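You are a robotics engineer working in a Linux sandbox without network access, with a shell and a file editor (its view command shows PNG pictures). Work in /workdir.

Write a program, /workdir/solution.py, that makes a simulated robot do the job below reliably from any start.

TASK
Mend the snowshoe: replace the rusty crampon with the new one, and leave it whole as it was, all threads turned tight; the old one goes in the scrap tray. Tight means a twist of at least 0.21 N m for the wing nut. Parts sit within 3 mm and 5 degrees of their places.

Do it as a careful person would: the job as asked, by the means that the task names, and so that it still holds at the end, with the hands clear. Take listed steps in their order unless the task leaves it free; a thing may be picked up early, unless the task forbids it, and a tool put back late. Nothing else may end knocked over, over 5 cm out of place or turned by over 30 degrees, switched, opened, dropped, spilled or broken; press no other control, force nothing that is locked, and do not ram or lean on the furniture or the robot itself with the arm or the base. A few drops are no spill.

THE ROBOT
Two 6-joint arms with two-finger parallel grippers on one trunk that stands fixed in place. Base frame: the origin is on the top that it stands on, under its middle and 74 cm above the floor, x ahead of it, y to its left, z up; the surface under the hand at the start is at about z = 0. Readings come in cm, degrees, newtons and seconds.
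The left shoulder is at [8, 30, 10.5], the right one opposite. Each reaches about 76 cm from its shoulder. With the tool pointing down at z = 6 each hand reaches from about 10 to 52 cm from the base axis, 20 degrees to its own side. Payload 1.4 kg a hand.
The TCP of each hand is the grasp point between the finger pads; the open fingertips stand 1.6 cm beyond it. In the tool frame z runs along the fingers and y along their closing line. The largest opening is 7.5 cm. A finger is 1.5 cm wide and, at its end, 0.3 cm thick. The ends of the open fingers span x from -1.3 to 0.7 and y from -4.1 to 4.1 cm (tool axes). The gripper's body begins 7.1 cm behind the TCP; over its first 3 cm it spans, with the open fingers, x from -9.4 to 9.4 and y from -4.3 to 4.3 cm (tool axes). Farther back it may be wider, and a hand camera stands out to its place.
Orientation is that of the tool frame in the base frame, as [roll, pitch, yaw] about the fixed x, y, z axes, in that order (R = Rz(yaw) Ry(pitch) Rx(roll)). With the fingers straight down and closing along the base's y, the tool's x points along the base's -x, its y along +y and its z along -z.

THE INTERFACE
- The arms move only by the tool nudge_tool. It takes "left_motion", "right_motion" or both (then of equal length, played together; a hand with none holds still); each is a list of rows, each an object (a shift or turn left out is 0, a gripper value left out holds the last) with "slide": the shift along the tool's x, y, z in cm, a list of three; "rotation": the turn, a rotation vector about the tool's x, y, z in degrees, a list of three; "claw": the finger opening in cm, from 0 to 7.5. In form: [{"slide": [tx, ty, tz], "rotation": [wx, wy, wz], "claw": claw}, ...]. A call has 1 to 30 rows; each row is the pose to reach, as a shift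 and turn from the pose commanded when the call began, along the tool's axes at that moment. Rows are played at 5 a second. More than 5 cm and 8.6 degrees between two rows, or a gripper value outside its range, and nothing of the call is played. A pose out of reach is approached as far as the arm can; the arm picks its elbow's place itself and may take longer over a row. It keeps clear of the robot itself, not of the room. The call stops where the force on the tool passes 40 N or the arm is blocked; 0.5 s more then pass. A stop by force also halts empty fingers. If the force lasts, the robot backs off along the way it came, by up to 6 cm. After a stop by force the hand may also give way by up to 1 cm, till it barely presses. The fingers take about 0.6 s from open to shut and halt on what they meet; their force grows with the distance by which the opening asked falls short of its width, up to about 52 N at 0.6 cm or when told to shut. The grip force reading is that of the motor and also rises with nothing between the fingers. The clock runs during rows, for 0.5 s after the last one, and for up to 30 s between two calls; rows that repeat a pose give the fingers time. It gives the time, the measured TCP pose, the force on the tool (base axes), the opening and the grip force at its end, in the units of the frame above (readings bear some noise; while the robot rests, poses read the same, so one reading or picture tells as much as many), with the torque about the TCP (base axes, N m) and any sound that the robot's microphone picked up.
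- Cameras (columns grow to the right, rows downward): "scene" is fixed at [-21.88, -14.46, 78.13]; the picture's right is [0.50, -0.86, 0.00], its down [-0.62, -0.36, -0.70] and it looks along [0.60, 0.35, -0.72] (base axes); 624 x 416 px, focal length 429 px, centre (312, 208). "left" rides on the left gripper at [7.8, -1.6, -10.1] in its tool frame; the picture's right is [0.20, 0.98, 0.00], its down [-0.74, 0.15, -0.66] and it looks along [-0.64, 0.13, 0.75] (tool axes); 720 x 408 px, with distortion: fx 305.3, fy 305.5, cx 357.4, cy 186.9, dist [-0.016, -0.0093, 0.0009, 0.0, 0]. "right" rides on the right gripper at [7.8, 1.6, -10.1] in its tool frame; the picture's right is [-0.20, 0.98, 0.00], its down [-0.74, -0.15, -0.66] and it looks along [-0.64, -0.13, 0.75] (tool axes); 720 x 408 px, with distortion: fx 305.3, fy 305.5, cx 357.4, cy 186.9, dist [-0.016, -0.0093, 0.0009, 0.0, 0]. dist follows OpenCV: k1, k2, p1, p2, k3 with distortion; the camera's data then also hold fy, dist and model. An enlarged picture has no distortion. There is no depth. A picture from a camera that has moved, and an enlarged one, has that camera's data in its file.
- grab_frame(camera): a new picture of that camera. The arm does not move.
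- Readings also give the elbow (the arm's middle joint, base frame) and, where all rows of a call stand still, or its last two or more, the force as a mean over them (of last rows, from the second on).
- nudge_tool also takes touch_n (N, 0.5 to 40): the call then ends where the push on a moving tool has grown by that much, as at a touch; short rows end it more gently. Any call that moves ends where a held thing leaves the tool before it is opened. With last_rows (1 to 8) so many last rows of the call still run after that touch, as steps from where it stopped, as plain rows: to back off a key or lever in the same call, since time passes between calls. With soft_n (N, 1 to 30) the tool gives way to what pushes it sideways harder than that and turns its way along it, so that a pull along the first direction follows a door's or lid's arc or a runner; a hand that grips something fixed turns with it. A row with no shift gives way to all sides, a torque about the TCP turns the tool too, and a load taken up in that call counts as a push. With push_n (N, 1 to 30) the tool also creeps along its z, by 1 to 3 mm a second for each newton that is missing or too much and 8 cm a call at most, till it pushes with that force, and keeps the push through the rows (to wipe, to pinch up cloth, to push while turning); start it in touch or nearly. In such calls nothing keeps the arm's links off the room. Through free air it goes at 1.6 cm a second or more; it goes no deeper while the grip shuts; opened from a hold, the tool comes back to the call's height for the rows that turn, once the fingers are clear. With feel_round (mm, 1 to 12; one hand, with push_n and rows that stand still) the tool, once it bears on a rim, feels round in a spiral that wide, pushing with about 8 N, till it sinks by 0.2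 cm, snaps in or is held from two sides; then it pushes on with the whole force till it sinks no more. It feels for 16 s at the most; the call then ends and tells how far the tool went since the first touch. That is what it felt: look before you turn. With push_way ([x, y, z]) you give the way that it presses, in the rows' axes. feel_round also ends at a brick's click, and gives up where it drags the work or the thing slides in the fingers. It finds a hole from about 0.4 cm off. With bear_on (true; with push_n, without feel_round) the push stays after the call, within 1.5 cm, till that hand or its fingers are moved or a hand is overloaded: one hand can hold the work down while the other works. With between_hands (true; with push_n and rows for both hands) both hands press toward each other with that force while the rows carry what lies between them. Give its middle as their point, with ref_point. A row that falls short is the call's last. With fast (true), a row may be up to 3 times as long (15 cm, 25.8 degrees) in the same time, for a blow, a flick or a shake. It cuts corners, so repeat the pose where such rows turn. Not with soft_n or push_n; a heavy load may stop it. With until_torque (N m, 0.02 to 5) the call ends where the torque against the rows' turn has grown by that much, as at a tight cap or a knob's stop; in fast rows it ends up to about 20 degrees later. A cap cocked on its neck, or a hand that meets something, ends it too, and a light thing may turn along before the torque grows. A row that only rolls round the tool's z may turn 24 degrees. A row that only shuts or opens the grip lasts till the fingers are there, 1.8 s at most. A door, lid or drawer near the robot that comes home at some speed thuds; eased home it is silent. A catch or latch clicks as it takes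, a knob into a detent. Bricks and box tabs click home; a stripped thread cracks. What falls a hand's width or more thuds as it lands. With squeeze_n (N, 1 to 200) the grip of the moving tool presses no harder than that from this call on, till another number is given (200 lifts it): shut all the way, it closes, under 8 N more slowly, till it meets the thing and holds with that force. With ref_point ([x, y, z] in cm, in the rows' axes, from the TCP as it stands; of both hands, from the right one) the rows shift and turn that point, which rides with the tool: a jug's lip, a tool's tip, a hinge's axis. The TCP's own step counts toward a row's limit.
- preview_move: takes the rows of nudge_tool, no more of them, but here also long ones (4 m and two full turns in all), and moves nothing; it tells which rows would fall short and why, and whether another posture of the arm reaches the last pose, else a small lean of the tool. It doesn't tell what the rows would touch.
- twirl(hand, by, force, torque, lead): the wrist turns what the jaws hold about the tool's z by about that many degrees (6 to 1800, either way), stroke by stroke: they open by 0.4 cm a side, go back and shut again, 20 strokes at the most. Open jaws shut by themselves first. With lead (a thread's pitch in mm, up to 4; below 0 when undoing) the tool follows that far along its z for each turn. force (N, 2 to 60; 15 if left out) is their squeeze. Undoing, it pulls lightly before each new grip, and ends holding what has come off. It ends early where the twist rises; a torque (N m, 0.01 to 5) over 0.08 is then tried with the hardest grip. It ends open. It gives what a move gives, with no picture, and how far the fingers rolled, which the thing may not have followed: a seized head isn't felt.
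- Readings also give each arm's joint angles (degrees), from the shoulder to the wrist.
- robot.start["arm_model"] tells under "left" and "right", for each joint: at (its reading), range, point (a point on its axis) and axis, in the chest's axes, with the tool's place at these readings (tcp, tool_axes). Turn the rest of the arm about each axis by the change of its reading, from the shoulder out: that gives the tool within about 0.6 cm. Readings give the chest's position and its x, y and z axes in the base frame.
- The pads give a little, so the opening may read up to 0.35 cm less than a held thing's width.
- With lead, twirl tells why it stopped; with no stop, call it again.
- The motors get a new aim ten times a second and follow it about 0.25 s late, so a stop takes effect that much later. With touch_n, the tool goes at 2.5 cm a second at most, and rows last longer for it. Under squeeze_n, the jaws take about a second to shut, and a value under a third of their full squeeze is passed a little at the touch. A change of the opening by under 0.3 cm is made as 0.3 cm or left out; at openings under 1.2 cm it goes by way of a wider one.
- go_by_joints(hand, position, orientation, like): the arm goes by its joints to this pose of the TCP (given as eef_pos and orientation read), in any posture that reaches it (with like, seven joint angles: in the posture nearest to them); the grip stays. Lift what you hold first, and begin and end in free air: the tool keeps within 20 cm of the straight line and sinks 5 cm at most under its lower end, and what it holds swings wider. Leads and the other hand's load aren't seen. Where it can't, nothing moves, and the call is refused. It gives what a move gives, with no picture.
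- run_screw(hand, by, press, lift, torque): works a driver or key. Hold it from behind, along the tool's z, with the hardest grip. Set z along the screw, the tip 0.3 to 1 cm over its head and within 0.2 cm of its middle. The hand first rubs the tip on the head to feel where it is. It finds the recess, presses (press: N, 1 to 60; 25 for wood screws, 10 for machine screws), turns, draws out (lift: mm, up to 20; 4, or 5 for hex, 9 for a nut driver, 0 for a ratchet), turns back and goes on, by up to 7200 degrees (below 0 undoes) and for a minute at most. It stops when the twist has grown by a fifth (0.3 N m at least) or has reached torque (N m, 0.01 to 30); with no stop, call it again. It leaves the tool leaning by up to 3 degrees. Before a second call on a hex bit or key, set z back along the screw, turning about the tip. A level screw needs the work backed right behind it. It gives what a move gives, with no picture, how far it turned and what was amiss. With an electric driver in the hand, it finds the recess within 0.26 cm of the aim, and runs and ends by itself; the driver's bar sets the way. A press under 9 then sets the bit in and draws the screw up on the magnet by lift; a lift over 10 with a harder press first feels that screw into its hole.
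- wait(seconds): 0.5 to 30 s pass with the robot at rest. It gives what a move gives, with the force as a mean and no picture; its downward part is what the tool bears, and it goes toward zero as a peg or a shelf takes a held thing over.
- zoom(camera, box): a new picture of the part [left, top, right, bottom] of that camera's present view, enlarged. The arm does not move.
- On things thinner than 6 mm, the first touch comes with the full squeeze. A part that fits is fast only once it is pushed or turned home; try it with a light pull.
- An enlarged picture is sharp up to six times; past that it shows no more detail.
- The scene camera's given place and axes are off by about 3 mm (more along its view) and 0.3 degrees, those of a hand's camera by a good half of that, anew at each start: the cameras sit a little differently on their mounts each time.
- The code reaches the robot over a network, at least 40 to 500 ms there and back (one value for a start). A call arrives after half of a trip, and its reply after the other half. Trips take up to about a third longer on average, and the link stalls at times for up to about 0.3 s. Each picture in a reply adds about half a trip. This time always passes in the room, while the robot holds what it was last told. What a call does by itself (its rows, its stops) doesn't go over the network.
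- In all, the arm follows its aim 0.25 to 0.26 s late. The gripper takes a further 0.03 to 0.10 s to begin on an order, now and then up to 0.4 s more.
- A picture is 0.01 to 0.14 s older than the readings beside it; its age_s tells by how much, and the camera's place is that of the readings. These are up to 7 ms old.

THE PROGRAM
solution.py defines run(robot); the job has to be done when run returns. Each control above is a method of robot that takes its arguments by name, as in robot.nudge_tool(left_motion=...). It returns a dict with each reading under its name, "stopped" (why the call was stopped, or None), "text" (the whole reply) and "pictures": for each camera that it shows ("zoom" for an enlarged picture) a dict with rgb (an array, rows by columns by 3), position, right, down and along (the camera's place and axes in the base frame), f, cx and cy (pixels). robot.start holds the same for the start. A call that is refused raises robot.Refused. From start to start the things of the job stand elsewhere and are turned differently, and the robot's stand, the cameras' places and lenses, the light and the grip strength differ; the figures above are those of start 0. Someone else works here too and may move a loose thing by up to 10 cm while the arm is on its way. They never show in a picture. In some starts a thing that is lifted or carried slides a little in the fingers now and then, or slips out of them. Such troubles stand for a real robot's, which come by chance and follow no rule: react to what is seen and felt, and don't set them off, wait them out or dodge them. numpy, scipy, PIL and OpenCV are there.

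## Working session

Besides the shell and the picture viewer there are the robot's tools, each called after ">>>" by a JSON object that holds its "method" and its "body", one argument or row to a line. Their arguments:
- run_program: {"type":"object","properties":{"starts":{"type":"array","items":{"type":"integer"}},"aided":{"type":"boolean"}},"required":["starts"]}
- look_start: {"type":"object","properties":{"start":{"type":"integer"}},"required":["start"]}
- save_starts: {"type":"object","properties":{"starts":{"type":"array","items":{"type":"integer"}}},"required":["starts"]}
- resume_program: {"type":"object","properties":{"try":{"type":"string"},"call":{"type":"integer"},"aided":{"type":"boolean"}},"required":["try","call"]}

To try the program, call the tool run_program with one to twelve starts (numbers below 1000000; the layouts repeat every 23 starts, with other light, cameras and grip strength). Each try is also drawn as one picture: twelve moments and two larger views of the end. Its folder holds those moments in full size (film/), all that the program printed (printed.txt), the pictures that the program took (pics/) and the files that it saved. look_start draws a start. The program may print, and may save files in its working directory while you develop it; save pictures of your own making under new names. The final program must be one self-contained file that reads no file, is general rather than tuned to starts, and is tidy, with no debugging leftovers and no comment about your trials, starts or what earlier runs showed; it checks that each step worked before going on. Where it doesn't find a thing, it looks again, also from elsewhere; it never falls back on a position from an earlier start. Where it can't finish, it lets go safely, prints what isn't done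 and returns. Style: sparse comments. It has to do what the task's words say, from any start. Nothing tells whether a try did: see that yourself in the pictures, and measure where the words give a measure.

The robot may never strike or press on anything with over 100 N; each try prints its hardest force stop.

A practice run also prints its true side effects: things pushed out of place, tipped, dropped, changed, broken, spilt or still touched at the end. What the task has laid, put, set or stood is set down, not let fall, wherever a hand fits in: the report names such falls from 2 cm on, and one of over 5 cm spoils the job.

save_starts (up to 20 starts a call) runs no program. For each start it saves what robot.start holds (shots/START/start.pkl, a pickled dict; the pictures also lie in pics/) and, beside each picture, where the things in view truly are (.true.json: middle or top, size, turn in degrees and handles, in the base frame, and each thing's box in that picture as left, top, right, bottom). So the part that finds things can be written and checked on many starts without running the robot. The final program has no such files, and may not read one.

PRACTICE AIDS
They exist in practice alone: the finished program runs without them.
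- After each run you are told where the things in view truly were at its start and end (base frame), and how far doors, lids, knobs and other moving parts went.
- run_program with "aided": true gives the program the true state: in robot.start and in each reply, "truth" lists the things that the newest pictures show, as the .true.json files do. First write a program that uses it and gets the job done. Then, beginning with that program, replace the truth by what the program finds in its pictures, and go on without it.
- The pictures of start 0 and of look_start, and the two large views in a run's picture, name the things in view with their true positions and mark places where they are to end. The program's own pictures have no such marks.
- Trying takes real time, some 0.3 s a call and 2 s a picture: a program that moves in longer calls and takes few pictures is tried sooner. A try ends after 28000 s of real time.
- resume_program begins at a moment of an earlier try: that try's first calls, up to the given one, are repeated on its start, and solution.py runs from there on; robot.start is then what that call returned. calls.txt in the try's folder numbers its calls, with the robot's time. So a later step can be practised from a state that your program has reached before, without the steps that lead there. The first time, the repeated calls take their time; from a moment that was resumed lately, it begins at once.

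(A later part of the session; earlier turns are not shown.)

```bash
cd /workdir && cat dbg.py lg.sh; W=220 ./lg.sh 034_start318 268 314
```

```text
import pickle, time, functools
np.set_printoptions(precision=2,suppress=True,linewidth=190)
LOG=open('log.txt','w',buffering=1)
def log(*a): print(*a,file=LOG)
def short(a):
    r=a.reply; h=a.side
    return f"t={r.get('clock')} F={r[h+'_contact_force']} T={r[h+'_ft_torque']} gap={r[h+'_finger_gap']} g={r[h+'_gripper_force']} roll={r[h+'_joint angles'][6]}"
def extra(r):
    return [l for l in r['text'].split('\n') if not l.startswith(('left_','right_','chest','clock','stops so far','left joints','right joints','stopped in'))]
def p6(T): return np.r_[T[:3,3],turn_vector(T)]
def true_shoe(robot):
    o=[t for t in robot.start['truth'] if t['name']=='snowshoe'][0]
    return flat(*o['centre'][:2],7.8,o['yaw'])@pose((5.42,0,0))
TRUTH={}; QUIET=[0]; LAST=[0]; CALLS=[0]; COUNT=[0,0]; DEPTH=[0]; VIEWS=[]
def watch(J):
    def out(*a): log(f'{CALLS[0]:4d}'+' '*DEPTH[0],*a)
    def rel(T): return T if J.shoe is None else inv(J.shoe)@T
    def wrapm(obj,name,after=None,quiet=False):
        f=getattr(obj,name)
        def g(*a,**k):
            if not quiet: out(name,*[x.name for x in a if isinstance(x,Part)],*[x.side for x in a if isinstance(x,Arm) and x.side=='right'],*[round(x,2) for x in a if isinstance(x,(int,float))])
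            DEPTH[0]+=1
            try: r=f(*a,**k)
            except Unfinished as e:
                out('!!',name,repr(e)); raise
            finally: DEPTH[0]-=1
            if after: after(r,*a,**k)
            return r
        setattr(obj,name,g)
    class Counter:
        def __init__(s,r): s.r=r
        def __getattr__(s,n):
            f=getattr(s.r,n)
            if n in('start','Refused'): return f
            def g(**k):
                CALLS[0]+=1; r=f(**k)
                for o in r.get('truth') or []:
                    if 'centre' in o: TRUTH[o['name']]=(o['centre'],o['yaw'])
                return r
            return g
    J.robot=J.camera.robot=Counter(J.camera.robot)
    for A in (J.left,J.right):
        A.robot=A.camera.robot=J.robot
        def sent(r,c,*a,A=A,**k):
            T=rel(A.tool); out('.',A.side[0],len(c),'at',T[:3,3],round(heading_of(T)),'lag',difference(A.tool,A.goal),short(A),r or '',extra(A.reply) or '')
        wrapm(A,'send',sent,True)
        def learn(v,known,seen,f=A.learn,A=A):
            d=difference(known@inv(seen.frame)@v.tool,v.tool); f(v,known,seen); out('learn',round(seen.share,2),d,'left',difference(A.tool,v.tool)[:3])
        A.learn=learn
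        wrapm(A,'route',lambda r,*a:out('route',len(r.path),round(r.room,1),round(r.cost,1)),True)
    def take_view_(s,box=None,f=Camera.view):
        camera=s.name; v=f(s,box); COUNT[box is None]+=1; v.index=(camera if box is None else 'zoom',CALLS[0]); VIEWS[:]=[(CALLS[0],camera,v)]; return v
    Camera.view=take_view_
    out('casts',J.camera.cast,J.left.camera.cast,J.right.camera.cast)
    def keep(v,arm):
        pickle.dump(dict(call=CALLS[0],index=COUNT[0]-1,kind=v.index[0],frame=v.frame,tool=getattr(v,'tool',arm.tool),gap=arm.gap,truth=dict(TRUTH),shoe=J.shoe,parts=[(p.name,p.place,p.arm and p.arm.side) for p in J.parts]),STATES); STATES.flush()
    STATES=open('states.pkl','wb')
    wrapm(J,'register',lambda v,arm,*a,**k:(v.registered or out('!! not registered'),keep(v,arm)),True)
    wrapm(J,'see_standing',lambda r,p,*a,**k:out('standing',p6(rel(p.place))),True)
    wrapm(J,'see_on_table',lambda r,arm,p,*a,**k:(out('on table',p.name,p6(p.place)),keep(VIEWS[-1][2],arm)),True)
    wrapm(J,'see_on_stud',lambda r,*a,**k:out('on stud',round(r.share,2),p6(rel(r.frame))),True)
    wrapm(J,'check_seat',lambda r,a,p,*b,**k:out('seat',p.name,p6(rel(p.place))),True)
    wrapm(J,'find',lambda r,p,*a,**k:out('found',p.name,r and p6(p.place)),True)
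    wrapm(J,'find_leaflet',lambda r,v:out('leaflet',J.leaflet.place is not None and p6(J.leaflet.place)),True)
    wrapm(J,'see_askew',lambda r,a,p,*b,**k:out('askew',p.name,'OVER' if p.body is not p.pattern.body else '',p6(rel(p.place)),'world',p.place[:3,3],round(yaw_of(p.place))),True)
    wrapm(J,'confirm',lambda r,p,F,**k:out('confirmed',r,p6(F)[[0,1,2,5]],*(('OVER' if p.body is not p.pattern.body else 'up',p.askew,p6(rel(p.place)),'world',apply(p.place,(0,0,1.05)),round(yaw_of(p.place))) if r else ()),'truly',TRUTH.get(p.name.replace('new ',''))),True)
    wrapm(J,'close_views',lambda r,p,**k:out('close views',p.name,[v.index[1] for v in r]),True)
    wrapm(J,'look',lambda v,eye,*a,**k:keep(v,eye or J.left),True)
    g=globals()
    def spots_(*a,f=spots,**k):
        r=f(*a,**k); out('spots',[(p6(F)[[0,1,5]].round(1).tolist(),round(s,2)) for F,s in r[:2]]); return r
    def fit_lying_(*a,f=fit_lying,**k):
        r=f(*a,**k); QUIET[0] or out('lying',round(r.share,2),p6(r.frame)); return r
    def fit_views_(v,b,F,f=fit_views):
        QUIET[0]=1; r=f(v,b,F); QUIET[0]=0
        if r.share>0.5: out('hypothesis',round(r.share,2),'OVER' if b in OVERTURNED.values() else 'up',p6(rel(r.frame)))
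        return r
    g['fit_views']=fit_views_
    def fit_(*a,f=fit,**k):
        r=f(*a,**k); LAST[0]=r.share; return r
    g['fit']=fit_
    g['spots'],g['fit_lying']=spots_,fit_lying_
    wrapm(J,'see_in_hand',lambda r,v,p,**k:(out('in hand',round(LAST[0],2),p6(p.place@hand_pose((0,0,p.grip.z),round(heading_of(inv(p.place))/90)*90)),'->',p6(rel(v.tool@p.place))),keep(v,p.arm)),True)
    for n in dir(J):
        if n in 'travel rest shut release lift take_from_shoe pick_up find_fallen line_up park thread_on unscrew tighten twist scrap relay fetch locate set_down survey remove_nut remove_bar remove_crampon mount mount_nut overlook lift_clear see_tray clear_hand lay_on_table drag'.split(): wrapm(J,n)
def truly(robot,name):
    o=[t for t in robot.start['truth'] if t['name']==name and t['yaw']!=45]
    return flat(*o[0]['centre'][:2],0,o[0]['yaw']) if o else None

class Mender(Mender):
    def __init__(self,robot):
        super().__init__(robot); watch(self)
#!/bin/bash
# lg.sh run from to [pattern]
awk -v a=$2 -v b=$3 '$1+0>=a && $1+0<=b' /workdir/runs/$1/log.txt | grep -E "${4:-.}" | sed -E 's/ +/ /g; s/ left \[.*//; s/\[ /\[/g; s/ t=[0-9.]+//; s/ g=[0-9.]+//' | cut -c1-${W:-150}
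 268 . l 31 at [20.68 -0.91 0.31] -32 lag [0.55 0.32 -0.41 -0.21 -0.82 0.45] F=[-0.3, 1.6, -0.1] T=[0.01, 0.0, 0.06] gap=6.34 roll=-84.6 
 269 lying 0.93 [15.26 4.17 0.16 -0.11 -0.11 -167.2 ]
 269 learn 0.93 [-0.01 -0.01 -0.16 0.08 -0.06 -0. ]
 269 on table new crampon [15.26 4.18 0. -0. -0. -167.2 ]
 270 . l 21 at [20.76 -1.01 -3.56] -32 lag [0.39 0.15 -0.8 0.46 -0.86 -0.1 ] F=[-0.7, -1.1, 0.3] T=[-0.02, 0.0, -0.01] gap=6.34 roll=-84.8 
 271 . l 20 at [21.18 -1.19 -2.67] -32 lag [-0.04 -0.01 0.09 -0.08 0.15 -0.16] F=[0.6, -1.4, 0.0] T=[0.04, 0.01, 0.0] gap=6.34 roll=-84.6 
 272 lying 0.95 [15.27 4.22 0.03 -0.18 -0.29 -166.96]
 272 learn 0.95 [-0.01 -0.02 -0.03 0.21 -0.1 0. ]
 272 on table new crampon [15.27 4.23 0. -0. -0. -166.96]
 273 . l 20 at [21.03 -1.19 -4.15] -32 lag [0.05 0.05 -0.1 0.13 -0.14 -0.01] F=[-0.7, 1.1, -0.3] T=[-0.02, 0.01, -0.05] gap=6.34 roll=-84.2 
 274 lying 0.9 [15.2 4.23 -0.01 -0.2 -0.4 -167.07]
 274 learn 0.9 [-0.01 -0.02 0.01 0.29 -0.11 -0. ]
 274 on table new crampon [15.2 4.24 0. -0. -0. -167.07]
 275 . l 16 at [21.13 -1.16 -6.23] -32 lag [0.08 -0.05 0.18 -0.26 0.05 0.11] F=[0.2, -0.3, -0.4] T=[-0.02, 0.02, 0.0] gap=6.34 roll=-84.2 
 276 . l 10 at [21.18 -1.26 -6.26] -31 lag [-0.04 -0.02 0.14 -0.23 -0.06 0.5 ] F=[-0.9, 2.3, 0.5] T=[-0.05, -0.05, 0.01] gap=6.34 roll=-83.6 
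 276 shut new crampon
 277 . l 1 at [21.21 -1.23 -6.27] -32 lag [-0.03 -0.06 0.14 -0.23 -0.06 0.3 ] F=[0.1, 1.9, 0.3] T=[-0.1, -0.04, -0.01] gap=5.36 roll=-83.8 
 278 in hand 0.94 [0.05 0.01 0.02 -0.12 -0.44 0.34] -> [21.18 -1.19 -7.84 0.24 -0.52 -32.03]
 278 lift 3
 279 . l 3 at [20.93 -1.66 -4.24] -32 lag [-0.14 0.41 -0.85 1.48 0.36 0.11] F=[0.0, 1.8, -5.0] T=[-0.14, 0.0, 0.0] gap=5.36 roll=-83.9 
 279 thread_on new crampon
 279 travel
 279 route 14 -0.4 7.6
 280 . l 13 at [15.34 1.07 6.56] -23 lag [0. 0. 0. 0. 0. 0.] F=[-0.5, -0.8, -0.5] T=[0.01, -0.03, -0.02] gap=0.0 roll=-89.0 stopped in row 5 (left hand): the held thing left the tool; the commanded pose is now the measur
 281 . l 1 at [15.32 1.08 6.56] -23 lag [0.02 0.01 0. 0. -0. 0.1 ] F=[-1.6, -0.3, 0.3] T=[-0.01, 0.04, 0.03] gap=2.0 roll=-89.1 
 281 !! travel Lost('the new crampon left the fingers')
 281 !! thread_on Lost('the new crampon left the fingers')
 281 !! mount Lost('the new crampon left the fingers')
 281 lift -0.56
 281 lift right -1.39
 281 locate new crampon
 281 rest
 281 travel
 281 route 28 3.2 0.6
 282 . l 27 at [-14.74 -26.11 7.34] 120 lag [0.08 0.2 0.18 0.57 0.3 -0.52] F=[2.3, 1.4, 0.5] T=[0.04, 0.03, -0.03] gap=2.0 roll=-53.4 
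 282 rest right
 282 find_fallen new crampon
 284 rest right
 284 travel 7
 284 route 26 4.2 0.5
 285 . l 25 at [14.42 -2.84 10.32] 78 lag [0.02 0.02 0.15 0.05 0.15 -0.22] F=[-1.1, 5.2, -4.0] T=[-0.02, 0.02, -0.06] gap=7.01 roll=2.8 
 286 rest right
 286 travel 7
 286 route 6 4.2 0.1
 287 . l 5 at [18.51 -0.91 10.24] 147 lag [0.22 0.02 0.09 0.28 -0.17 -0.51] F=[0.7, -1.2, 1.4] T=[0.05, 0.01, -0.07] gap=7.01 roll=71.0 
 288 rest right
 288 travel 7
 288 route 10 4.2 0.2
 289 . l 9 at [11.37 0.54 10.16] 8 lag [-0.03 -0.04 -0.02 0.15 0.13 0.58] F=[0.7, -0.2, 0.8] T=[-0.03, 0.05, 0.06] gap=7.01 roll=-65.1 
 290 spots [([16.5, 1.7, 45.0], 0.94), ([16.5, 2.2, 171.0], 0.64)]
 290 spots [([15.5, 1.7, 36.0], 0.82), ([29.0, -11.3, 54.0], 0.67)]
 290 spots [([31.5, 18.2, 45.0], 0.67), ([37.5, 4.7, 36.0], 0.49)]
 290 spots [([29.5, 18.2, 54.0], 0.63), ([37.5, -6.3, 54.0], 0.45)]
 290 rest right
 290 travel 7
 290 route 6 3.9 0.1
 291 . l 5 at [22.06 1.83 -0.4 ] -5 lag [0.22 -0.3 0.43 -0.59 -0.48 -0. ] F=[-0.2, 2.5, -0.1] T=[-0.03, -0.07, 0.01] gap=7.01 roll=-59.8 
 293 rest right
 293 travel 7
 293 route 5 2.1 0.1
 294 . l 4 at [21.88 1.42 -0.83] 65 lag [0.07 0.1 0.01 -0.1 -0.31 -0.68] F=[-1.8, 4.6, -1.0] T=[-0.03, -0.01, -0.08] gap=7.01 roll=2.0 
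 296 rest right
 296 travel 7
 296 route 9 2.1 0.2
 297 . l 8 at [22.03 1.57 -0.62] 135 lag [0.07 -0.12 0.24 -0.62 -0.48 -0.45] F=[0.5, -2.2, 1.8] T=[0.0, 0.02, -0.02] gap=7.01 roll=64.8 
 299 close views new crampon [293, 296, 299]
 299 hypothesis 0.71 up [21.55 1.32 -7.78 -0.79 -1.35 172.97]
 299 hypothesis 0.71 up [21.55 1.32 -7.78 -0.79 -1.36 172.97]
 299 hypothesis 0.71 up [21.55 1.32 -7.78 -0.78 -1.39 172.98]
 299 hypothesis 0.71 up [21.55 1.32 -7.78 -0.79 -1.34 172.97]
 299 hypothesis 0.52 up [21.47 1.33 -7.45 10.69 -2.97 172.96]
 299 hypothesis 0.91 up [21.54 1.3 -7.78 0.28 -0.42 -6.99]
 299 hypothesis 0.91 up [21.54 1.3 -7.78 0.29 -0.43 -6.99]
 299 hypothesis 0.91 up [21.54 1.3 -7.78 0.28 -0.43 -6.99]
 299 hypothesis 0.91 up [21.54 1.3 -7.78 0.31 -0.41 -6.99]
 299 hypothesis 0.91 up [21.54 1.3 -7.78 0.29 -0.42 -6.99]
 299 hypothesis 0.62 OVER [21.65 1.6 -9.06 -4.84 -17.57 171.87]
 299 hypothesis 0.59 OVER [21.74 1.38 -9.07 -8.33 -3.17 172.58]
 299 hypothesis 0.63 OVER [21.43 1.63 -9.04 12.57 4.06 -6.45]
 299 hypothesis 0.64 OVER [21.45 1.35 -9.2 0.89 3.55 -6.93]
 299 hypothesis 0.52 OVER [21.27 1.35 -8.78 3.03 2.72 -7.01]
 299 confirmed True [16.48 1.71 0. 45. ] up False [21.54 1.3 -7.8 0. 0. -6.99] world [16.73 2.15 1.05] -142 truly None
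 299 mount new crampon 0
 299 fetch new crampon
 299 pick_up new crampon
 299 rest right
 299 travel 6.5
 299 route 10 2.4 0.2
 300 . l 9 at [21.53 1.68 1.16] -6 lag [0.25 -0.26 0.44 -0.65 -0.24 0.66] F=[0.7, -1.8, 2.1] T=[0.02, -0.01, 0.05] gap=6.51 roll=-62.3 
 301 lying 0.99 [16.81 2.16 0.02 -0.03 -0.1 -142.06]
 301 learn 0.99 [0. -0.01 -0.02 0.08 0.01 0. ]
 301 on table new crampon [16.8 2.17 0. -0. -0. -142.06]
 302 . l 21 at [21.39 1.39 -2.79] -7 lag [0.09 0.02 -0.04 0.08 -0.01 -0.09] F=[0.9, -1.2, 0.4] T=[0.01, -0.01, -0.02] gap=6.51 roll=-62.9 
 303 lying 0.91 [16.78 2.23 0.04 -0.04 -0.3 -142.13]
 303 learn 0.91 [0. -0.02 -0.04 0.23 0.05 -0. ]
 303 on table new crampon [16.77 2.24 0. -0. -0. -142.13]
 304 . l 20 at [21.31 1.25 -4.12] -7 lag [0.08 0.11 -0.07 0.27 -0.02 -0.03] F=[-0.4, 1.1, -1.3] T=[-0.04, -0.01, -0.01] gap=6.51 roll=-62.8 
 305 lying 0.87 [16.74 2.24 0.02 -0.03 -0.36 -142.1 ]
 305 learn 0.87 [0. -0.02 -0.02 0.27 0.07 -0. ]
 305 on table new crampon [16.74 2.26 0. -0. -0. -142.1 ]
 306 . l 16 at [21.56 1.22 -6.25] -7 lag [-0.09 -0.06 0.15 -0.3 -0. 0.05] F=[-0.6, 1.0, -0.3] T=[0.0, 0.05, -0.01] gap=6.51 roll=-62.4 
 307 . l 10 at [21.43 1.24 -6.27] -7 lag [0.02 0.01 0.13 -0.1 -0.1 0.14] F=[-0.6, 1.1, 0.8] T=[-0.02, -0.01, 0.03] gap=6.5 roll=-62.4 
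 307 shut new crampon
 308 . l 1 at [21.45 1.26 -6.26] -7 lag [0.02 -0.01 0.14 -0.18 -0.17 0.14] F=[-0.3, -1.1, 1.6] T=[0.11, 0.05, -0.01] gap=5.36 roll=-62.4 
 309 in hand 0.87 [-0.02 0. 0.02 -0.02 -0.33 0.19] -> [21.48 1.26 -7.82 0.25 -0.32 -7.07]
 309 lift 3
 310 . l 3 at [21.32 0.97 -4.02] -7 lag [-0.09 0.27 -0.63 0.98 0.26 0.03] F=[0.1, 3.1, -4.4] T=[-0.06, -0.06, 0.03] gap=5.36 roll=-62.5 
 310 thread_on new crampon
 310 travel
 310 route 13 -0.4 6.7
 311 . l 12 at [0.22 0.02 7.05] 0 lag [-0.18 -0.2 0. -0.12 0.8 0.16] F=[1.2, -0.4, 0.2] T=[0.03, -0.01, 0.04] gap=5.36 roll=-98.1 
 312 !! not registered
 312 !! thread_on Lost('the snowshoe is not where it was')
 312 !! mount Lost('the snowshoe is not where it was')
 312 lift -1.05
 312 lift right -1.39
 312 locate snowshoe
 312 rest
 312 travel
 312 route 21 2.8 6.7
 313 . l 20 at [-13.25 -20.39 -1.4 ] 95 lag [0. 0. 0. 0. 0. 0.] F=[0.3, -0.2, 1.3] T=[-0.02, 0.0, 0.0] gap=0.0 roll=-62.1 stopped in row 16 (left hand): the held thing left the tool; the commanded pose is now the measure
 314 . l 1 at [-13.25 -20.38 -1.4 ] 95 lag [0.01 -0.01 0. 0. 0. 0. ] F=[-0.6, 0.2, 0.3] T=[-0.03, 0.0, 0.02] gap=2.0 roll=-62.1 
 314 !! travel Lost('the new crampon left the fingers')
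 314 !! rest Lost('the new crampon left the fingers')
 314 !! locate Lost('the new crampon left the fingers')
 314 lift 5
```

```bash
cd /workdir && cat runs/029_*/log.txt runs/034_*/log.txt | grep -E "^ *[0-9]+ +route" | awk '{r=$4; b=(r<0?"<0":(r<0.5?"0-0.5":(r<1?"0.5-1":(r<1.5?"1-1.5":(r<2?"1.5-2":">2"))))); n[b]++} END {for(k in n) print k, n[k]}'; for d in runs/029_* runs/034_*; do grep -E "^ *[0-9]+ +route" $d/log.txt | awk -v d=$d '$4<0.6 || $5>8 {printf "%s:%s(%s,%s,%s) ", substr(d,15), $1,$3,$4,$5}'; done; echo; cat src/b_body.py | sed -n 1,95p; cat t10.py
```

```text
<0 9
0.5-1 56
1-1.5 203
0-0.5 4
>2 491
1.5-2 117
299:249(19,2.4,8.6) 299:252(9,0.9,14.8) 299:260(20,1.1,10.2) 299:274(14,1.1,8.1) 300:253(29,2.5,11.4) 300:277(17,1.0,14.6) 301:228(5,0.5,0.2) 301:246(12,0.0,0.2) 301:257(29,1.9,13.3) 301:372(16,1.1,14.3) 301:408(13,0.0,0.3) 302:236(22,2.5,9.4) 302:275(29,1.1,9.8) 302:278(32,1.1,10.0) 302:323(17,1.2,16.1) 303:241(26,2.6,12.2) 304:244(26,2.3,12.1) 304:270(16,1.3,16.3) 305:254(15,2.4,9.5) 305:257(7,0.8,12.9) 305:264(6,1.0,9.3) 305:301(42,1.2,8.6) 305:319(16,1.2,13.8) 306:20(11,0.1,0.2) 306:27(13,0.0,0.3) 306:122(6,-0.5,0.4) 306:123(6,-0.5,0.4) 306:123(6,-0.5,0.4) 306:123(6,-0.5,0.4) 306:123(6,-0.5,0.4) 306:123(6,-0.5,0.4) 306:123(6,-0.5,0.4) 307:245(25,2.3,9.8) 308:251(10,0.9,12.4) 308:257(20,1.0,9.0) 308:274(19,1.2,12.5) 309:242(19,2.6,11.0) 309:292(16,1.2,16.0) 310:246(24,2.7,10.7) 310:318(29,1.1,9.8) 310:333(17,1.3,15.2) 306:259(22,2.2,10.4) 306:262(6,1.0,10.8) 306:269(12,1.1,9.9) 306:288(21,1.3,18.0) 306:321(19,1.0,17.3) 311:260(6,1.0,9.0) 311:267(20,1.1,10.5) 311:285(4,0.5,0.4) 311:307(16,1.3,15.5) 312:254(13,1.2,15.1) 312:262(21,1.0,10.0) 312:275(20,2.5,10.4) 313:244(31,2.2,14.0) 313:290(16,1.0,15.0) 314:243(16,2.2,9.0) 314:246(9,1.1,12.5) 314:255(21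,1.0,9.9) 314:325(17,1.3,13.0) 315:290(15,1.2,13.8) 316:271(6,1.0,9.4) 316:277(11,1.0,8.8) 317:288(19,1.9,17.0) 317:332(14,1.0,15.4) 318:256(6,0.8,10.9) 318:279(14,-0.4,7.6) 318:310(13,-0.4,6.7) 319:269(21,2.6,11.3) 320:252(27,2.3,10.9) 320:654(23,1.1,9.1) 320:663(18,1.3,8.9) 320:715(17,1.0,8.4) 320:750(16,1.1,9.9) 321:251(30,1.1,10.1) 321:264(18,1.2,16.8) 


# ---------------------------------------------------------------- shapes

# Typical looks as (log red/green, log green/blue, weighted log brightness); ANY and CHROME have none.
ANY, CHROME, BLUE, BLACK, GREY, RUST, YELLOW, ORANGE, RED, WOOD = range(10)
LOOKS = np.array([[0, 0, 0], [0, 0, 0], [-0.8, -0.3, -0.2], [0.03, 0.08, -0.35], [0.03, 0.08, 0.0],
                  [0.55, 0.35, -0.25], [0.15, 1.4, 0.1], [0.7, 0.9, 0.0], [1.2, 0.2, -0.1], [0.22, 0.5, 0.15]])


class Body:
    """Convex solids, and points sampled along their edges."""

    def __init__(self, spacing, frame=np.eye(4)):
        self.spacing, self.frame = spacing, frame
        self.solids = []
        self.samples = np.zeros((0, 15))

    def _sample(self, a, b, normal_a, normal_b, sharp, inner=-1):
        length = norm(b - a)
        count = max(1, round(length / self.spacing))
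        rows = [[*(a + (b - a) * (k + 0.5) / count), *(b - a) / length, *normal_a, *normal_b,
                 sharp, inner, length / count / self.spacing] for k in range(count)]
        self.samples = np.vstack([self.samples, rows])

    def solid(self, points, colour, edges=True):
        points = apply(self.frame, points)
        hull = ConvexHull(points)
        centre = points.mean(0)
        planes = np.unique(hull.equations.round(6), axis=0)
        self.solids.append((planes, centre, np.linalg.norm(points - centre, axis=1).max(), colour))
        normals = hull.equations[:, :3]
        for i, corners in enumerate(hull.simplices if edges else []):
            for k, j in enumerate(hull.neighbors[i]):
                bend = normals[i] @ normals[j]
                if j > i and bend < 0.9999:
                    self._sample(*points[np.delete(corners, k)], normals[i], normals[j], bend < 0.85)

    def box(self, xs, ys, zs, colour, edges=True):
        self.solid([(x, y, z) for x in xs for y in ys for z in zs], colour, edges)

    def rod(self, stations, colour, sides=16, edges=True):
        """A solid of revolution through (centre, radius) stations."""
        axis = unit(np.subtract(stations[-1][0], stations[0][0]).astype(float))
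        u = unit(np.cross(axis, (0, 1, 0) if abs(axis[1]) < 0.9 else (1, 0, 0)))
        angles = np.arange(sides) * 2 * np.pi / sides
        circle = np.outer(np.cos(angles), u) + np.outer(np.sin(angles), np.cross(axis, u))
        self.solid(np.vstack([np.add(c, r * circle) for c, r in stations]), colour, edges)

    def seam(self, points, inner=-1):
        """A line on a face that looks up."""
        points = apply(self.frame, points)
            self._sample(a, b, (0, 0, 1), (0, 0, 1), True, inner)

    def ring(self, x, y, z, radius):
        angles = np.linspace(0, 2 * np.pi, 21)
        self.seam(np.c_[x + radius * np.cos(angles), y + radius * np.sin(angles), np.full(21, z)], ANY)


def clearance(balls, things):
    """The least room between any of the balls (x, y, z, radius) and the things, for each set of balls."""
    room = np.full(balls.shape[:-1], np.inf)
    for body, frame in things:
        local = apply(inv(frame), balls[..., :3])
        for planes, *_ in body.solids:
            room = np.minimum(room, (local @ planes[:, :3].T + planes[:, 3]).max(-1) - balls[..., 3])
    return room.min(-1)


def cast(origin, rays, things):
    """Depth, colour and normal of the first solid along each ray."""
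    depth = np.full(len(rays), np.inf)
    colours = np.full(len(rays), ANY)
    normals = np.zeros((len(rays), 3))
    for body, frame in things:
        start, ways = apply(inv(frame), origin), rays @ frame[:3, :3]
        for planes, centre, radius, colour in body.solids:
            along = ways @ (centre - start)
            near = np.flatnonzero(norm(centre - start) ** 2 - along ** 2 < radius ** 2)
            if not len(near):
                continue
            slope = ways[near] @ planes[:, :3].T
            t = -(planes[:, :3] @ start + planes[:, 3] + 0.002) / np.where(slope == 0, 1e-12, slope)
            entries = np.where(slope < 0, t, -np.inf)
            entry, leave = entries.max(1), np.where(slope >= 0, t, np.inf).min(1)
            hit = (entry < leave) & (entry > 0) & (entry < depth[near])
            depth[near[hit]], colours[near[hit]] = entry[hit], colour
            normals[near[hit]] = planes[entries[hit].argmax(1), :3] @ frame[:3, :3].T
    return depth, colours, normals
from lib import *
import inspect,sys
class R: pass
class Stop(Exception): pass
def H(hs): return [(a.side[0],round(heading_of(h)),round(180-tilt_of(h)),float(h[0,3])) for a,h in hs]
def put(A,Hh):
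    q=A.posture(Hh); assert q is not None
    A.reply=dict(A.reply); A.reply[A.side+'_joint angles']=list(np.insert(q,2,0))
    F=A.chain(q)[0]; A.reply[A.side+'_eef_pos']=F[:3,3]; A.reply[A.side+'_orientation']=Rotation.from_matrix(F[:3,:3]).as_euler('xyz',degrees=True); A.command=A.read
def setup(i):
    r=R(); r.start=start(i); J=Mender(r); t=truth(i); S=J.snowshoe.place=trueS(i)
    def P(n): o=[o for o in t[n] if o['yaw']!=45][0]; return flat(*o['centre'][:2],0,o['yaw'])
    J.tray.place,J.new.place,J.leaflet.place=P('scrap tray'),P('crampon'),P('leaflet')
    for A in (J.left,J.right):
        o=1 if A is J.left else -1
        put(A,hand_pose(apply(flat(*A.points[0,:2],0,45*o),(24,0,15)),-15*o)); A.registered=True
    J.bar.place=J.on_shoe(*BAR_SPOT,DECK_Z)
    for n,s in zip(J.nuts,NUT_SPOTS): n.place=J.on_shoe(*s,DECK_Z)
    return J
if __name__=='__main__':
  for i in ([int(a) for a in sys.argv[1:]] or range(23)):
    J=setup(i); S=J.shoe
    def tk(arm,part,hold):
        l=inspect.stack()[1].frame.f_locals; spot=l.get('spot')
        raise Stop(H([(arm,hold)]),float(round(J.finger_room(arm,part.place@hold,part),1)),*(() if spot is None else (spot[:2,3].tolist(),round(yaw_of(spot)),H(J.takers(part,spot,l['wanted'])[:2]))))
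    J.pick_up=tk; t0=time.time()
    try: J.take(J.new,S)
    except Exception as e: print(i,J.new.place[:2,3],round(yaw_of(J.new.place)),e,round(time.time()-t0,1))
    # tray
    t0=time.time(); A=J.left; holds=[h for a,h in J.shoe_holds([A],J.old.holds(),S,S)]
    J.old.place,J.old.arm=inv(holds[0]),A; A.reply[A.side+'_finger_gap']=5.3
    put(A,A.leaned(raised(S@holds[0],4.5)))
    try:
        hand,floor=J.over_tray(J.old)
        t1=time.time(); vp=J.viewpoint(A,J.tray,heading_of(hand),11); tv=time.time()-t1; rim=apply(J.tray.place,border(8,6,3.2,1)); eye=vp@A.mount; lo=apply(inv(eye),rim); seen=np.mean(np.all(np.abs(lo[:,:2])<lo[:,2:]*(0.95,0.52),axis=1)&(cast(eye[:3,3],unit(rim-eye[:3,3]),J.scenery(A,vp,[J.tray]))[0]>np.linalg.norm(lo,axis=1)))
        msg=f'tray {J.tray.place[:2,3]} lean {180-tilt_of(hand):.0f} floor {floor} room {J.room(A,hand):.1f} {J.finger_room(A,hand,J.old,J.tray):.1f} seen {seen:.2f} t {tv:.1f} dh {wrap(heading_of(vp)-heading_of(hand)):.0f} vp {None if vp is None else (inv(J.tray.place)@vp)[:3,3]} lean {None if vp is None else round(180-tilt_of(vp))}'
        if vp is None: vp=J.viewpoint(A,J.tray,A.bearing(J.tray.place)+span(60,60),11); msg+=f' second {vp is not None}'
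        rt=[]
        def send(c,*a,**k):
            q=A.route_last.path[-1]; put(A,A.chain(q)[0]); rt.append((len(c),round(A.route_last.room,1),round(A.route_last.cost,1),round(max((x@J.old.place)[2,3] for x in c),1)))
        def route(*a,f=A.route): A.route_last=f(*a); return A.route_last
        A.route,A.send=route,send
        J.travel(A,vp); J.travel(A,raised(hand,6))
        print('   ',msg,rt,round(time.time()-t0,1))
    except Exception as e: print('    !!',repr(e))
```

```bash
cd /workdir && cat src/c_parts.py
```

```text
PLATE_Z, DECK_Z, TRAY_FLOOR = 7.8, -0.68, 0.4
STUDS = (-3.4, 3.4)
STUD_TOP = 2.0
CRAMPON_THICK, BAR_THICK = 0.3, 0.5
KEY = (1.2, -1.7)
FRAME_HALF = [(-26.8, 0.7, -0.81), (-25.07, 3.96, -0.81), (-19.27, 6.6, -0.81), (7.5, 6.6, -0.81),
              (12.5, 5.53, -2.0), (15.8, 2.47, -3.8)]
FRAME_LOOP = np.array(FRAME_HALF + [(x, -y, z) for x, y, z in FRAME_HALF[::-1]])


def make_shoe():
    """The snowshoe about the middle of its binding plate's face, with x toward the nose."""
    body = Body(0.3)
    body.solid([(x * (5.69 - dx), y * (3.39 - dy), z) for x in (-1, 1) for y in (-1, 1)
                for dx, dy, z in ((0.11, 0.11, 0), (0, 0.11, -0.11), (0.11, 0, -0.11), (0, 0.11, -0.39),
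                                  (0.11, 0, -0.39), (0.11, 0.11, -0.5))], BLACK)
    body.rod([((*KEY, 0), 0.3), ((*KEY, 0.4), 0.3), ((*KEY, 0.65), 0.18)], ORANGE)
    for a, b in zip(FRAME_LOOP, np.roll(FRAME_LOOP, 1, 0)):
        body.rod([(a, 0.75), (b, 0.75)], BLUE)
    deck = [(-6.45, 6.6), (-19.27, 6.6), (-26.4, 0.3)]
    body.solid([(x, s * y, z) for x, y in deck for s in (-1, 1) for z in (DECK_Z - 0.2, DECK_Z)], BLACK)
    body.solid([(x, s * y, z + dz) for x, y, z in FRAME_HALF[3:] for s in (-1, 1) for dz in (-0.1, 0.1)], BLACK, False)
    body.box((-1.61, 1.61), (-6.6, 6.6), (-0.92, -0.62), BLACK)
    for s in (-1, 1):
        for x in (-8.05, -14.15):
            body.rod([((x - 1.15, s * 6.6, -0.81), 0.85), ((x + 1.15, s * 6.6, -0.81), 0.85)], BLACK, edges=False)
            body.ring(x + 0.1, s * 4.85, DECK_Z + 0.08, 0.34)
        for xs in ((-9.3, -12.9), (-15.4, -19.0)):
            body.seam([(x, s * 5.85, DECK_Z + 0.01) for x in xs])
        body.solid([(x, s * y + dy, z) for x, y in ((-12.1, 1.95), (-18.0, 2.9)) for dy in (-0.12, 0.12)
                    for z in (DECK_Z, DECK_Z + 1.0)], BLACK, False)
    return body


def make_stud():
    body = Body(0.08)
    body.rod([((0, 0, 0), 0.3), ((0, 0, STUD_TOP - 0.15), 0.3), ((0, 0, STUD_TOP), 0.2)], CHROME)
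    return body


def make_crampon(colour, overturned=False):
    body = Body(0.2, pose((0, 0, 1.76), turn((0, -3.55, 0)) @ turn((180, 0, 0))) if overturned else pose())
    body.box((-5.4, 5.4), (-2.7, 2.7), (0, CRAMPON_THICK), colour)
    for s in (-1, 1):
        ys = (s * 2.7, s * 2.45)
        body.box((-1.6, 1.6), ys, (CRAMPON_THICK, 1.29), colour)
        for x in (-4.4, -2.5, 2.5):
            body.solid([(x + k * half, y, z) for k in (-1, 1) for y in ys
                        for half, z in ((0.79, CRAMPON_THICK), (0.15, 1.49))], colour)
        body.solid([(x, s * 1.8 + k * half, z) for k in (-1, 1) for x in (5.15, 5.4)
                    for half, z in ((0.9, CRAMPON_THICK), (0.15, 2.09))], colour)
    for x, y in ((STUDS[0], 0), (STUDS[1], 0), KEY):
        body.ring(x, y, 0 if overturned else CRAMPON_THICK, 0.375)
    return body


def make_bar():
    body = Body(0.15)
    body.box((-4.6, 4.6), (-1.05, 1.05), (0, BAR_THICK), YELLOW)
    body.solid([(x * (0.79 - dx), y * (0.79 - dy), z) for x in (-1, 1) for y in (-1, 1)
                for dx, dy, z in ((0.06, 0.06, 2.25), (0, 0.06, 2.19), (0.06, 0, 2.19), (0, 0.06, 0.4), (0.06, 0, 0.4))],
               YELLOW)
    for x in STUDS:
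        body.ring(x, 0, BAR_THICK, 0.375)
    return body


def make_nut():
    body = Body(0.1)
    body.rod([((0, 0, 0), 0.863), ((0, 0, 1.3), 0.863)], CHROME, 24)
    body.ring(0, 0, 1.3, 0.33)
    wing = ((0.53, 1.3), (0.9, 2.48), (1.495, 2.48), (1.495, 1.1), (0.81, 0.56), (0.53, 0.56))
    for s in (-1, 1):
        body.solid([(s * x, y, z) for y in (-0.195, 0.195) for x, z in wing], CHROME)
    return body


def make_tray():
    body = Body(0.4)
    arc = np.radians([0, 30, 60, 90])
    outer, inner = (np.vstack([((7.03, 5.03) + radius * np.c_[np.cos(arc), np.sin(arc)])[::x * y] * (x, y)
                               for x, y in ((1, 1), (-1, 1), (-1, -1), (1, -1))]) for radius in (0.9, 0.65))
    body.solid([(*point, z) for point in outer for z in (0.15, TRAY_FLOOR)], RED, False)
    for k in range(len(outer)):
        body.solid([(*point, z) for point in (outer[k - 1], outer[k], inner[k - 1], inner[k]) for z in (0.15, 3.17)], RED)
    return body


def make_leaflet():
    body = Body(1.0)
    body.solid([(x, y, z) for x in (-21, 21) for y, z in ((-9.65, 0), (3.8, 26.5), (9.65, 0))], GREY)
    return body


def make_block(xs, ys, zs):
    body = Body(1.0)
    body.box(xs, ys, zs, ANY, False)
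    return body


def make_cradle():
    """The wooden stand and the binding under the snowshoe, in the snowshoe's frame."""
    body = make_block((-20.3, 9.3), (-9.7, 9.7), (-PLATE_Z, -6.9))
    body.box((-17, 6), (-4.5, 4.5), (-6.9, -1.2), ANY, False)
    for x in (-17, 6):
        body.box((x - 1.4, x + 1.4), (-9.2, 9.2), (-6.9, -1.56), ANY, False)
        for s in (-1, 1):
            body.box((x - 1.4, x + 1.4), (s * 7.4, s * 9.2), (-1.56, -0.1), ANY, False)
    return body


def make_mast():
    body = Body(1.0)
    body.rod([((0, 0, 0), 5.0), ((0, 0, 6), 5.0), ((0, 0, 10), 3.3)], ANY, edges=False)
    body.rod([((0, 0, 9), 2.0), ((-13, 0, 62), 3.2)], ANY, edges=False)
    return body


def make_base():
    """The room that an arm's foot and shoulder claim, about its first axis."""
    body = make_block((-4, 2.3), (-10.2, 10.2), (0, 7.5))
    body.rod([((0.5, 0, 0), 5.0), ((0.5, 0, 15), 5.0)], ANY, edges=False)
    return body


def make_hand():
    """The gripper's body and the camera, as seen from afar."""
    body = make_block((-9.4, 0.7), (-5.5, 5.5), (-14, -5.9))
    body.box((0, 10), (-3, 3), (-14, -9), ANY, False)
    return body


def make_finger(side):
    body = Body(0.15)
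    tip = [(x, y, 1.43) for x in (0.63, -0.52) for y in (0, 0.25)]
    knee = [(x, y, -1.14) for x in (0.61, -2.85) for y in (0.08, 0.73)]
    root = [(0.6, 0.355, -5.4), (-6.4, 0.355, -5.4), (0.54, 2.56, -5.4), (-6.4, 1.28, -5.4)]
    body.solid(np.multiply(tip + knee, (1, side, 1)), BLACK)
    body.solid(np.multiply(knee + root, (1, side, 1)), BLACK)
    body.box((-9.4, 0.7), (side * -4.0, side * 2.6), (-9.0, -5.9), BLACK, False)
    return body


SHOE, STUD, BAR, NUT = make_shoe(), make_stud(), make_bar(), make_nut()
OLD, NEW, TRAY, LEAFLET = make_crampon(RUST), make_crampon(GREY), make_tray(), make_leaflet()
OVERTURNED = {OLD: make_crampon(RUST, True), NEW: make_crampon(GREY, True)}
CRADLE, MAST, BASE, HAND = make_cradle(), make_mast(), make_base(), make_hand()
FINGERS = {side: make_finger(side) for side in (-1, 1)}


def fingers(gap, tool=np.eye(4)):
    return [(body, tool @ pose((0, side * gap / 2, 0))) for side, body in FINGERS.items()]
```

```bash
cd /workdir && cat runs/034_start320/printed.txt | cut -c1-250 | head -30; grep -n -E "!!|mount_nut|locate|confirmed|drag" runs/034_start320/log.txt | sed -E 's/ +/ /g' | cut -c1-200 | head -70
```

```text
Trying again: the new crampon is not where it was.
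Trying again: the wing nut left the fingers.
Trying again: the wing nut is not found.
Trying again: the wing nut had to be drawn into the open.
Trying again: the wing nut is out of reach.
Trying again: the wing nut had to be drawn into the open.
Trying again: the wing nut is not where it was.
Stopped: the wing nut is not found. Not done: tighten the rear wing nut.
423: 237 !! not registered
430: 241 !! not registered
501: 271 !! see_on_table Lost('the new crampon is not where it was')
502: 271 !! pick_up Lost('the new crampon is not where it was')
503: 271 !! fetch Lost('the new crampon is not where it was')
504: 271 !! mount Lost('the new crampon is not where it was')
508: 272 locate new crampon
543: 285 confirmed True [21.27 -6.88 0. 30.69] up False [ 26.8 -12.66 -7.8 0. 0. 120.48] world [21.22 -6.56 1.05] 31 truly None
608: 317 !! not registered
611: 319 !! not registered
616: 322 !! not registered
623: 325 !! not registered
644: 335 mount_nut 1
833: 444 mount_nut 0
855: 455 !! lift Lost('the wing nut left the fingers')
856: 455 !! lift_clear Lost('the wing nut left the fingers')
857: 455 !! take_from_shoe Lost('the wing nut left the fingers')
858: 455 !! mount_nut Lost('the wing nut left the fingers')
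862: 456 locate wing nut
901: 477 confirmed False [31.61 23.63 7.3 90. ] truly None
918: 489 confirmed False [35.11 23.63 7.3 90. ] truly None
935: 501 confirmed False [31.36 16.88 7.3 75. ] truly None
1020: 558 !! locate Unfinished('the wing nut is not found')
1023: 558 locate wing nut
1062: 579 confirmed False [31.61 23.38 7.3 90. ] truly None
1079: 591 confirmed False [35.11 23.63 7.3 90. ] truly None
1096: 603 confirmed False [31.61 16.63 7.3 90. ] truly None
1138: 630 confirmed False [26. 68.97 0. 81.4 ] truly None
1139: 630 mount_nut 0
1142: 630 drag wing nut
1151: 635 !! drag Lost('the wing nut had to be drawn into the open')
1152: 635 !! relay Lost('the wing nut had to be drawn into the open')
1153: 635 !! fetch Lost('the wing nut had to be drawn into the open')
1154: 635 !! mount_nut Lost('the wing nut had to be drawn into the open')
1158: 636 locate wing nut
1194: 654 confirmed False [26.25 68.47 0. 60. ] truly None
1208: 663 confirmed False [ 35.75 86.72 2.5 135. ] truly None
1222: 672 confirmed False [24.5 64.47 0. 75. ] truly None
1277: 709 confirmed False [28.61 72.16 0. 60.57] truly None
1278: 709 mount_nut 0
1281: 709 drag wing nut
1282: 709 !! drag Lost('the wing nut is out of reach')
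1283: 709 !! relay Lost('the wing nut is out of reach')
1284: 709 !! fetch Lost('the wing nut is out of reach')
1285: 709 !! mount_nut Lost('the wing nut is out of reach')
1289: 710 locate wing nut
1316: 724 confirmed False [27.63 71.88 0. 68.1 ] truly None
1317: 724 mount_nut 0
1320: 724 drag wing nut
1331: 731 !! drag Lost('the wing nut had to be drawn into the open')
1332: 731 !! relay Lost('the wing nut had to be drawn into the open')
1333: 731 !! fetch Lost('the wing nut had to be drawn into the open')
1334: 731 !! mount_nut Lost('the wing nut had to be drawn into the open')
1338: 732 locate wing nut
1374: 750 confirmed False [36.49 87.33 2.5 0. ] truly None
1388: 759 confirmed False [24.74 65.08 0. 60. ] truly None
1402: 768 confirmed False [25.99 68.08 0. 60. ] truly None
1424: 784 confirmed False [11.83 63.21 0. 25.95] truly None
1425: 784 mount_nut 0
1435: 786 !! see_on_table Lost('the wing nut is not where it was')
1436: 786 !! pick_up Lost('the wing nut is not where it was')
1437: 786 !! fetch Lost('the wing nut is not where it was')
1438: 786 !! mount_nut Lost('the wing nut is not where it was')
1442: 787 locate wing nut
1542: 848 confirmed False [11.83 63.21 0. 25.95] truly None
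1572: 865 confirmed False [25.58 66.71 0. 60. ] truly None
1586: 874 confirmed False [24.08 63.21 0. 60. ] truly None
1600: 883 confirmed False [ -2.92 61.96 2.5 105. ] truly None
1601: 883 !! locate Unfinished('the wing nut is not found')
```

```bash
cd /workdir && W=230 ./lg.sh 034_start320 444 478; grep -E "standing|park" runs/034_start320/log.txt | head -8 | sed -E 's/ +/ /g'; grep -E "found snowshoe" runs/034_start320/log.txt; W=200 ./lg.sh 034_start320 230 242
```

```text
 444 . l 3 at [3.58 -0.01 5.66] 141 lag [-0.12 0.07 -0.35 0.09 0.56 0.71] F=[-1.0, 0.0, -2.5] T=[0.04, -0.02, -0.03] gap=3.9 roll=72.2 
 444 mount_nut 0
 444 rest right
 444 take_from_shoe wing nut
 444 travel 3.9
 444 route 11 0.9 0.2
 445 . l 10 at [-9.17 -3.14 5.07] 15 lag [-0.22 -0.15 0.2 -0.24 -0.38 1.14] F=[0.7, -0.1, 1.4] T=[0.06, 0.02, 0.02] gap=3.9 roll=-60.9 
 446 . l 20 at [-9.23 -3.31 4.2 ] 15 lag [-0.4 -0.04 -0.18 -0.39 0.27 0.76] F=[2.6, -1.5, 0.8] T=[-0.04, 0.06, 0.03] gap=3.9 roll=-61.5 
 447 . l 20 at [-9.31 -2.9 4.45] 14 lag [0. 0.05 0.07 0.09 0.01 0.06] F=[0.5, -0.6, 0.1] T=[0.03, 0.0, 0.06] gap=3.9 roll=-62.2 
 448 learn 0.73 [-0.31 0.23 0.06 -0.99 -0.99 0.19]
 448 standing [-9.34 -2.98 -0.68 0. 0. -75.27]
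 449 . l 20 at [-9.34 -2.97 3.88] 15 lag [0.01 -0. 0.05 0. 0.16 0.21] F=[0.1, -0.5, 0.4] T=[0.03, 0.02, 0.03] gap=3.9 roll=-61.3 
 450 learn 0.76 [-0.11 0.06 -0.18 -1.23 -1.26 -0.09]
 450 standing [-9.34 -2.99 -0.68 0. 0. -75.29]
 451 . l 14 at [-9.25 -2.87 2.05] 14 lag [0.12 -0.08 -0.02 0.04 -0.24 -0.24] F=[-0.4, 0.3, -0.5] T=[-0.04, -0.02, 0.0] gap=3.9 roll=-61.4 
 451 shut wing nut
 452 . l 1 at [-9.25 -2.85 2.05] 14 lag [0.14 -0.08 -0.02 0.04 -0.24 -0.24] F=[0.0, 0.1, 0.5] T=[0.03, -0.02, 0.01] gap=2.89 roll=-61.4 
 453 learn 0.76 [-0.04 0. -0.15 -0.65 -1.29 0.12]
 453 in hand 0.78 [0.09 0.04 -0.07 0.73 0.44 -0.16] -> [-9.38 -2.85 -0.67 -0.44 0.01 -75.34]
 453 lift_clear wing nut
 453 lift 3.35
 454 . l 14 at [-9.22 -3.06 4.13] 14 lag [0. 0. 0. 0. 0. 0.] F=[1.9, -0.5, -0.9] T=[-0.03, -0.07, -0.01] gap=0.0 roll=-61.4 stopped in row 11 (left hand): the held thing left the tool; the commanded pose is now the measured one 
 455 . l 1 at [-9.2 -3.04 4.1 ] 14 lag [0.02 -0.02 -0.03 0. 0. 0. ] F=[-0.1, 0.1, -0.6] T=[0.0, -0.03, -0.01] gap=2.0 roll=-61.4 
 455 !! lift Lost('the wing nut left the fingers')
 455 !! lift_clear Lost('the wing nut left the fingers')
 455 !! take_from_shoe Lost('the wing nut left the fingers')
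 455 !! mount_nut Lost('the wing nut left the fingers')
 455 lift 1.9
 456 . l 2 at [-9.24 -3.24 5.62] 14 lag [-0.17 0.01 -0.41 0.09 0.44 -0. ] F=[-0.6, 0.4, -2.6] T=[0.0, -0.05, -0.07] gap=2.0 roll=-61.4 
 456 lift right -1.08
 456 locate wing nut
 456 rest
 456 travel
 456 route 14 3.8 0.3
 457 . l 13 at [-26.51 -10.66 7.02] 74 lag [-0.02 -0.22 -0.15 -0.08 0.41 -0.72] F=[0.8, 0.3, -1.1] T=[0.05, -0.04, -0.06] gap=2.0 roll=-50.1 
 457 rest right
 457 find_fallen wing nut
 459 rest right
 459 travel 7
 459 route 11 4.0 0.2
 460 . l 10 at [-9.51 -7.09 9.9 ] 89 lag [0.02 0.08 -0.28 -0.2 0.57 -0.18] F=[-0.6, 0.5, -1.7] T=[-0.03, -0.03, -0.07] gap=6.95 roll=3.1 
 461 rest right
 461 travel 7
 461 route 6 4.0 0.1
 462 . l 5 at [-5.56 -4.58 10.16] 158 lag [-0.05 -0.05 -0.03 0.3 0.16 -0.61] F=[3.7, -1.3, 3.9] T=[0.0, 0.1, -0.05] gap=6.95 roll=71.9 
 463 rest right
 463 travel 7
 463 route 10 4.0 0.2
 464 . l 9 at [-13.07 -4.4 10.19] 19 lag [-0.01 -0.08 -0.01 -0.14 0.06 0.58] F=[1.4, -0.1, 1.2] T=[0.0, 0.02, 0.04] gap=6.95 roll=-64.4 
 465 spots [([48.4, 26.9, 75.0], 0.63), ([46.6, 11.6, 75.0], 0.62)]
 465 spots [([47.9, 33.1, 75.0], 0.49), ([25.4, 15.6, 90.0], 0.46)]
 465 spots [([31.6, 23.6, 90.0], 0.79), ([35.1, 23.6, 90.0], 0.72)]
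 465 spots [([30.9, 20.1, 90.0], 0.59), ([34.4, 16.6, 105.0], 0.58)]
 465 rest right
 465 travel 7
 465 route 6 3.0 0.1
 466 . l 5 at [-3.72 -2.4 6.57] 6 lag [-0.29 0.36 0.07 0.6 -0.02 -0.05] F=[-3.2, 1.7, -2.2] T=[0.03, 0.02, -0.02] gap=6.95 roll=-58.2 
 467 learn 0.75 [0.12 -0.03 0. -0.3 -0.27 0.16]
 469 rest right
 469 travel 7
 469 route 5 2.4 0.1
 470 . l 4 at [-3.47 -2.3 6.46] 75 lag [-0.17 0.12 -0.03 0.41 0.01 -0.52] F=[-3.8, 0.2, -2.1] T=[0.04, -0.04, -0.01] gap=6.95 roll=3.0 
 471 learn 0.77 [-0.12 -0.07 -0.03 0.28 -0.58 -0.22]
 473 rest right
 473 travel 7
 473 route 9 2.4 0.2
 474 . l 8 at [-3.38 -2.06 6.98] 145 lag [0.06 0.05 0.49 0.18 -0.46 -0.77] F=[0.6, 0.6, 2.3] T=[0.1, 0.11, -0.06] gap=6.95 roll=64.3 
 475 learn 0.72 [0.11 0.01 -0.01 0.51 0.74 0.29]
 477 close views wing nut [469, 473, 477]
 477 confirmed False [31.61 23.63 7.3 90. ] truly None
 477 rest right
 477 travel 7
 477 route 10 2.9 0.2
 478 . l 9 at [-3.51 1.34 6.91] 8 lag [-0.05 0.18 0.42 -0.16 -0.71 0.5 ] F=[-3.1, 1.3, -1.0] T=[0.01, 0.03, 0.03] gap=6.95 roll=-59.1 
 119 park wing nut
 126 standing [ -9.26 -2.91 -0.68 0. 0. -76.1 ]
 216 park wing nut
 223 standing [ -9.33 2.91 -0.68 0. 0. -75.52]
 226 standing [-0. -0.02 0.3 0. 0. 0.04]
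 228 standing [-0. -0.02 0.3 0. 0. 0.07]
 234 park clamp bar
 241 standing [-19.45 0.03 -0.68 0. 0. 0.36]
   5  found snowshoe [ 33.74  20.31   7.8    0.     0.   -89.7 ]
 230 . l 1 at [0.01 -0.04 2.79] 90 lag [-0.01 -0.02 0.06 0.13 -0.01 0.34] F=[0.7, -0.7, 0.4] T=[0.01, -0.02, -0.01] gap=1.5 roll=20.2 
 231 learn 0.87 [0. 0.03 0.04 0.08 0.17 0.06]
 231 in hand 0.87 [0.07 -0.01 0.04 0.18 -2.31 0.4 ] -> [-0.01 -0.01 0.36 2.26 -0.01 0.04]
 231 lift_clear clamp bar
 231 lift 2.4
 232 . l 10 at [-0.01 -0.14 4.67] 90 lag [-0.11 -0.02 -0.5 0.13 0.69 0.36] F=[-0.9, 0.0, -2.4] T=[-0.01, -0.02, -0.02] gap=1.51 roll=20.2 
 232 lift 2.33
 233 . l 3 at [-0.08 -0.11 7.21] 90 lag [-0.08 0.04 -0.29 0.05 0.39 0.37] F=[-1.9, -0.2, -2.7] T=[-0.04, -0.06, 0.01] gap=1.51 roll=20.1 
 234 learn 0.85 [0.06 -0.09 -0.04 0.13 -0.18 -0.04]
 234 in hand 0.78 [0.08 0.01 0.09 0.1 -2.86 0.26] -> [-0.01 -0.02 4.67 2.46 0. 0.13]
 234 park clamp bar
 234 travel
 234 route 10 2.4 3.3
 235 . l 9 at [-19.6 -0.18 6.71] 91 lag [-0.25 0.1 0.23 0.18 -0.52 0.3 ] F=[2.4, -0.5, 1.7] T=[0.0, 0.05, 0.03] gap=1.5 roll=-14.0 
 235 line_up clamp bar 0.3
 236 . l 21 at [-19.51 0.01 3.36] 90 lag [-0.07 0.01 -0.07 -0.03 -0. 0.02] F=[-0.6, -0.5, -1.2] T=[0.0, -0.06, 0.02] gap=1.5 roll=-14.0 
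 237 !! not registered
 237 in hand 0.92 [0.14 0.01 -0.01 0.49 -2.7 0.25] -> [-19.5 -0.13 0.94 -0.16 -0.43 0.03]
 238 . l 11 at [-19.45 0.16 1.94] 90 lag [0.02 -0.04 0.31 -0.12 -0.04 0.12] F=[1.2, 0.5, 1.8] T=[-0.06, 0.03, 0.03] gap=1.5 roll=-13.7 
 238 release clamp bar
 239 . l 1 at [-19.44 0.14 1.84] 90 lag [0. -0.05 0.21 -0.12 0.06 0.12] F=[1.3, 0.3, 0.4] T=[-0.03, 0.01, 0.01] gap=2.5 roll=-13.7 
 239 lift 2.94
 240 . l 3 at [-19.4 -0.05 4.08] 90 lag [-0.18 -0.1 -0.49 -0.32 0.66 0.25] F=[-0.4, -0.4, -2.3] T=[0.05, -0.04, 0.02] gap=2.5 roll=-13.7 
 241 !! not registered
 241 standing [-19.45 0.03 -0.68 0. 0. 0.36]
 241 remove_crampon
 241 rest right
 241 take_from_shoe rusty crampon
 241 travel 6.5
 241 route 13 2.1 0.3
 242 . l 12 at [-0.27 -0.09 5.38] 1 lag [-0.1 0.24 0.52 -0.06 -0.56 0.68] F=[-3.5, 3.3, -1.9] T=[-0.07, -0.05, 0.06] gap=6.5 roll=-59.5 
```

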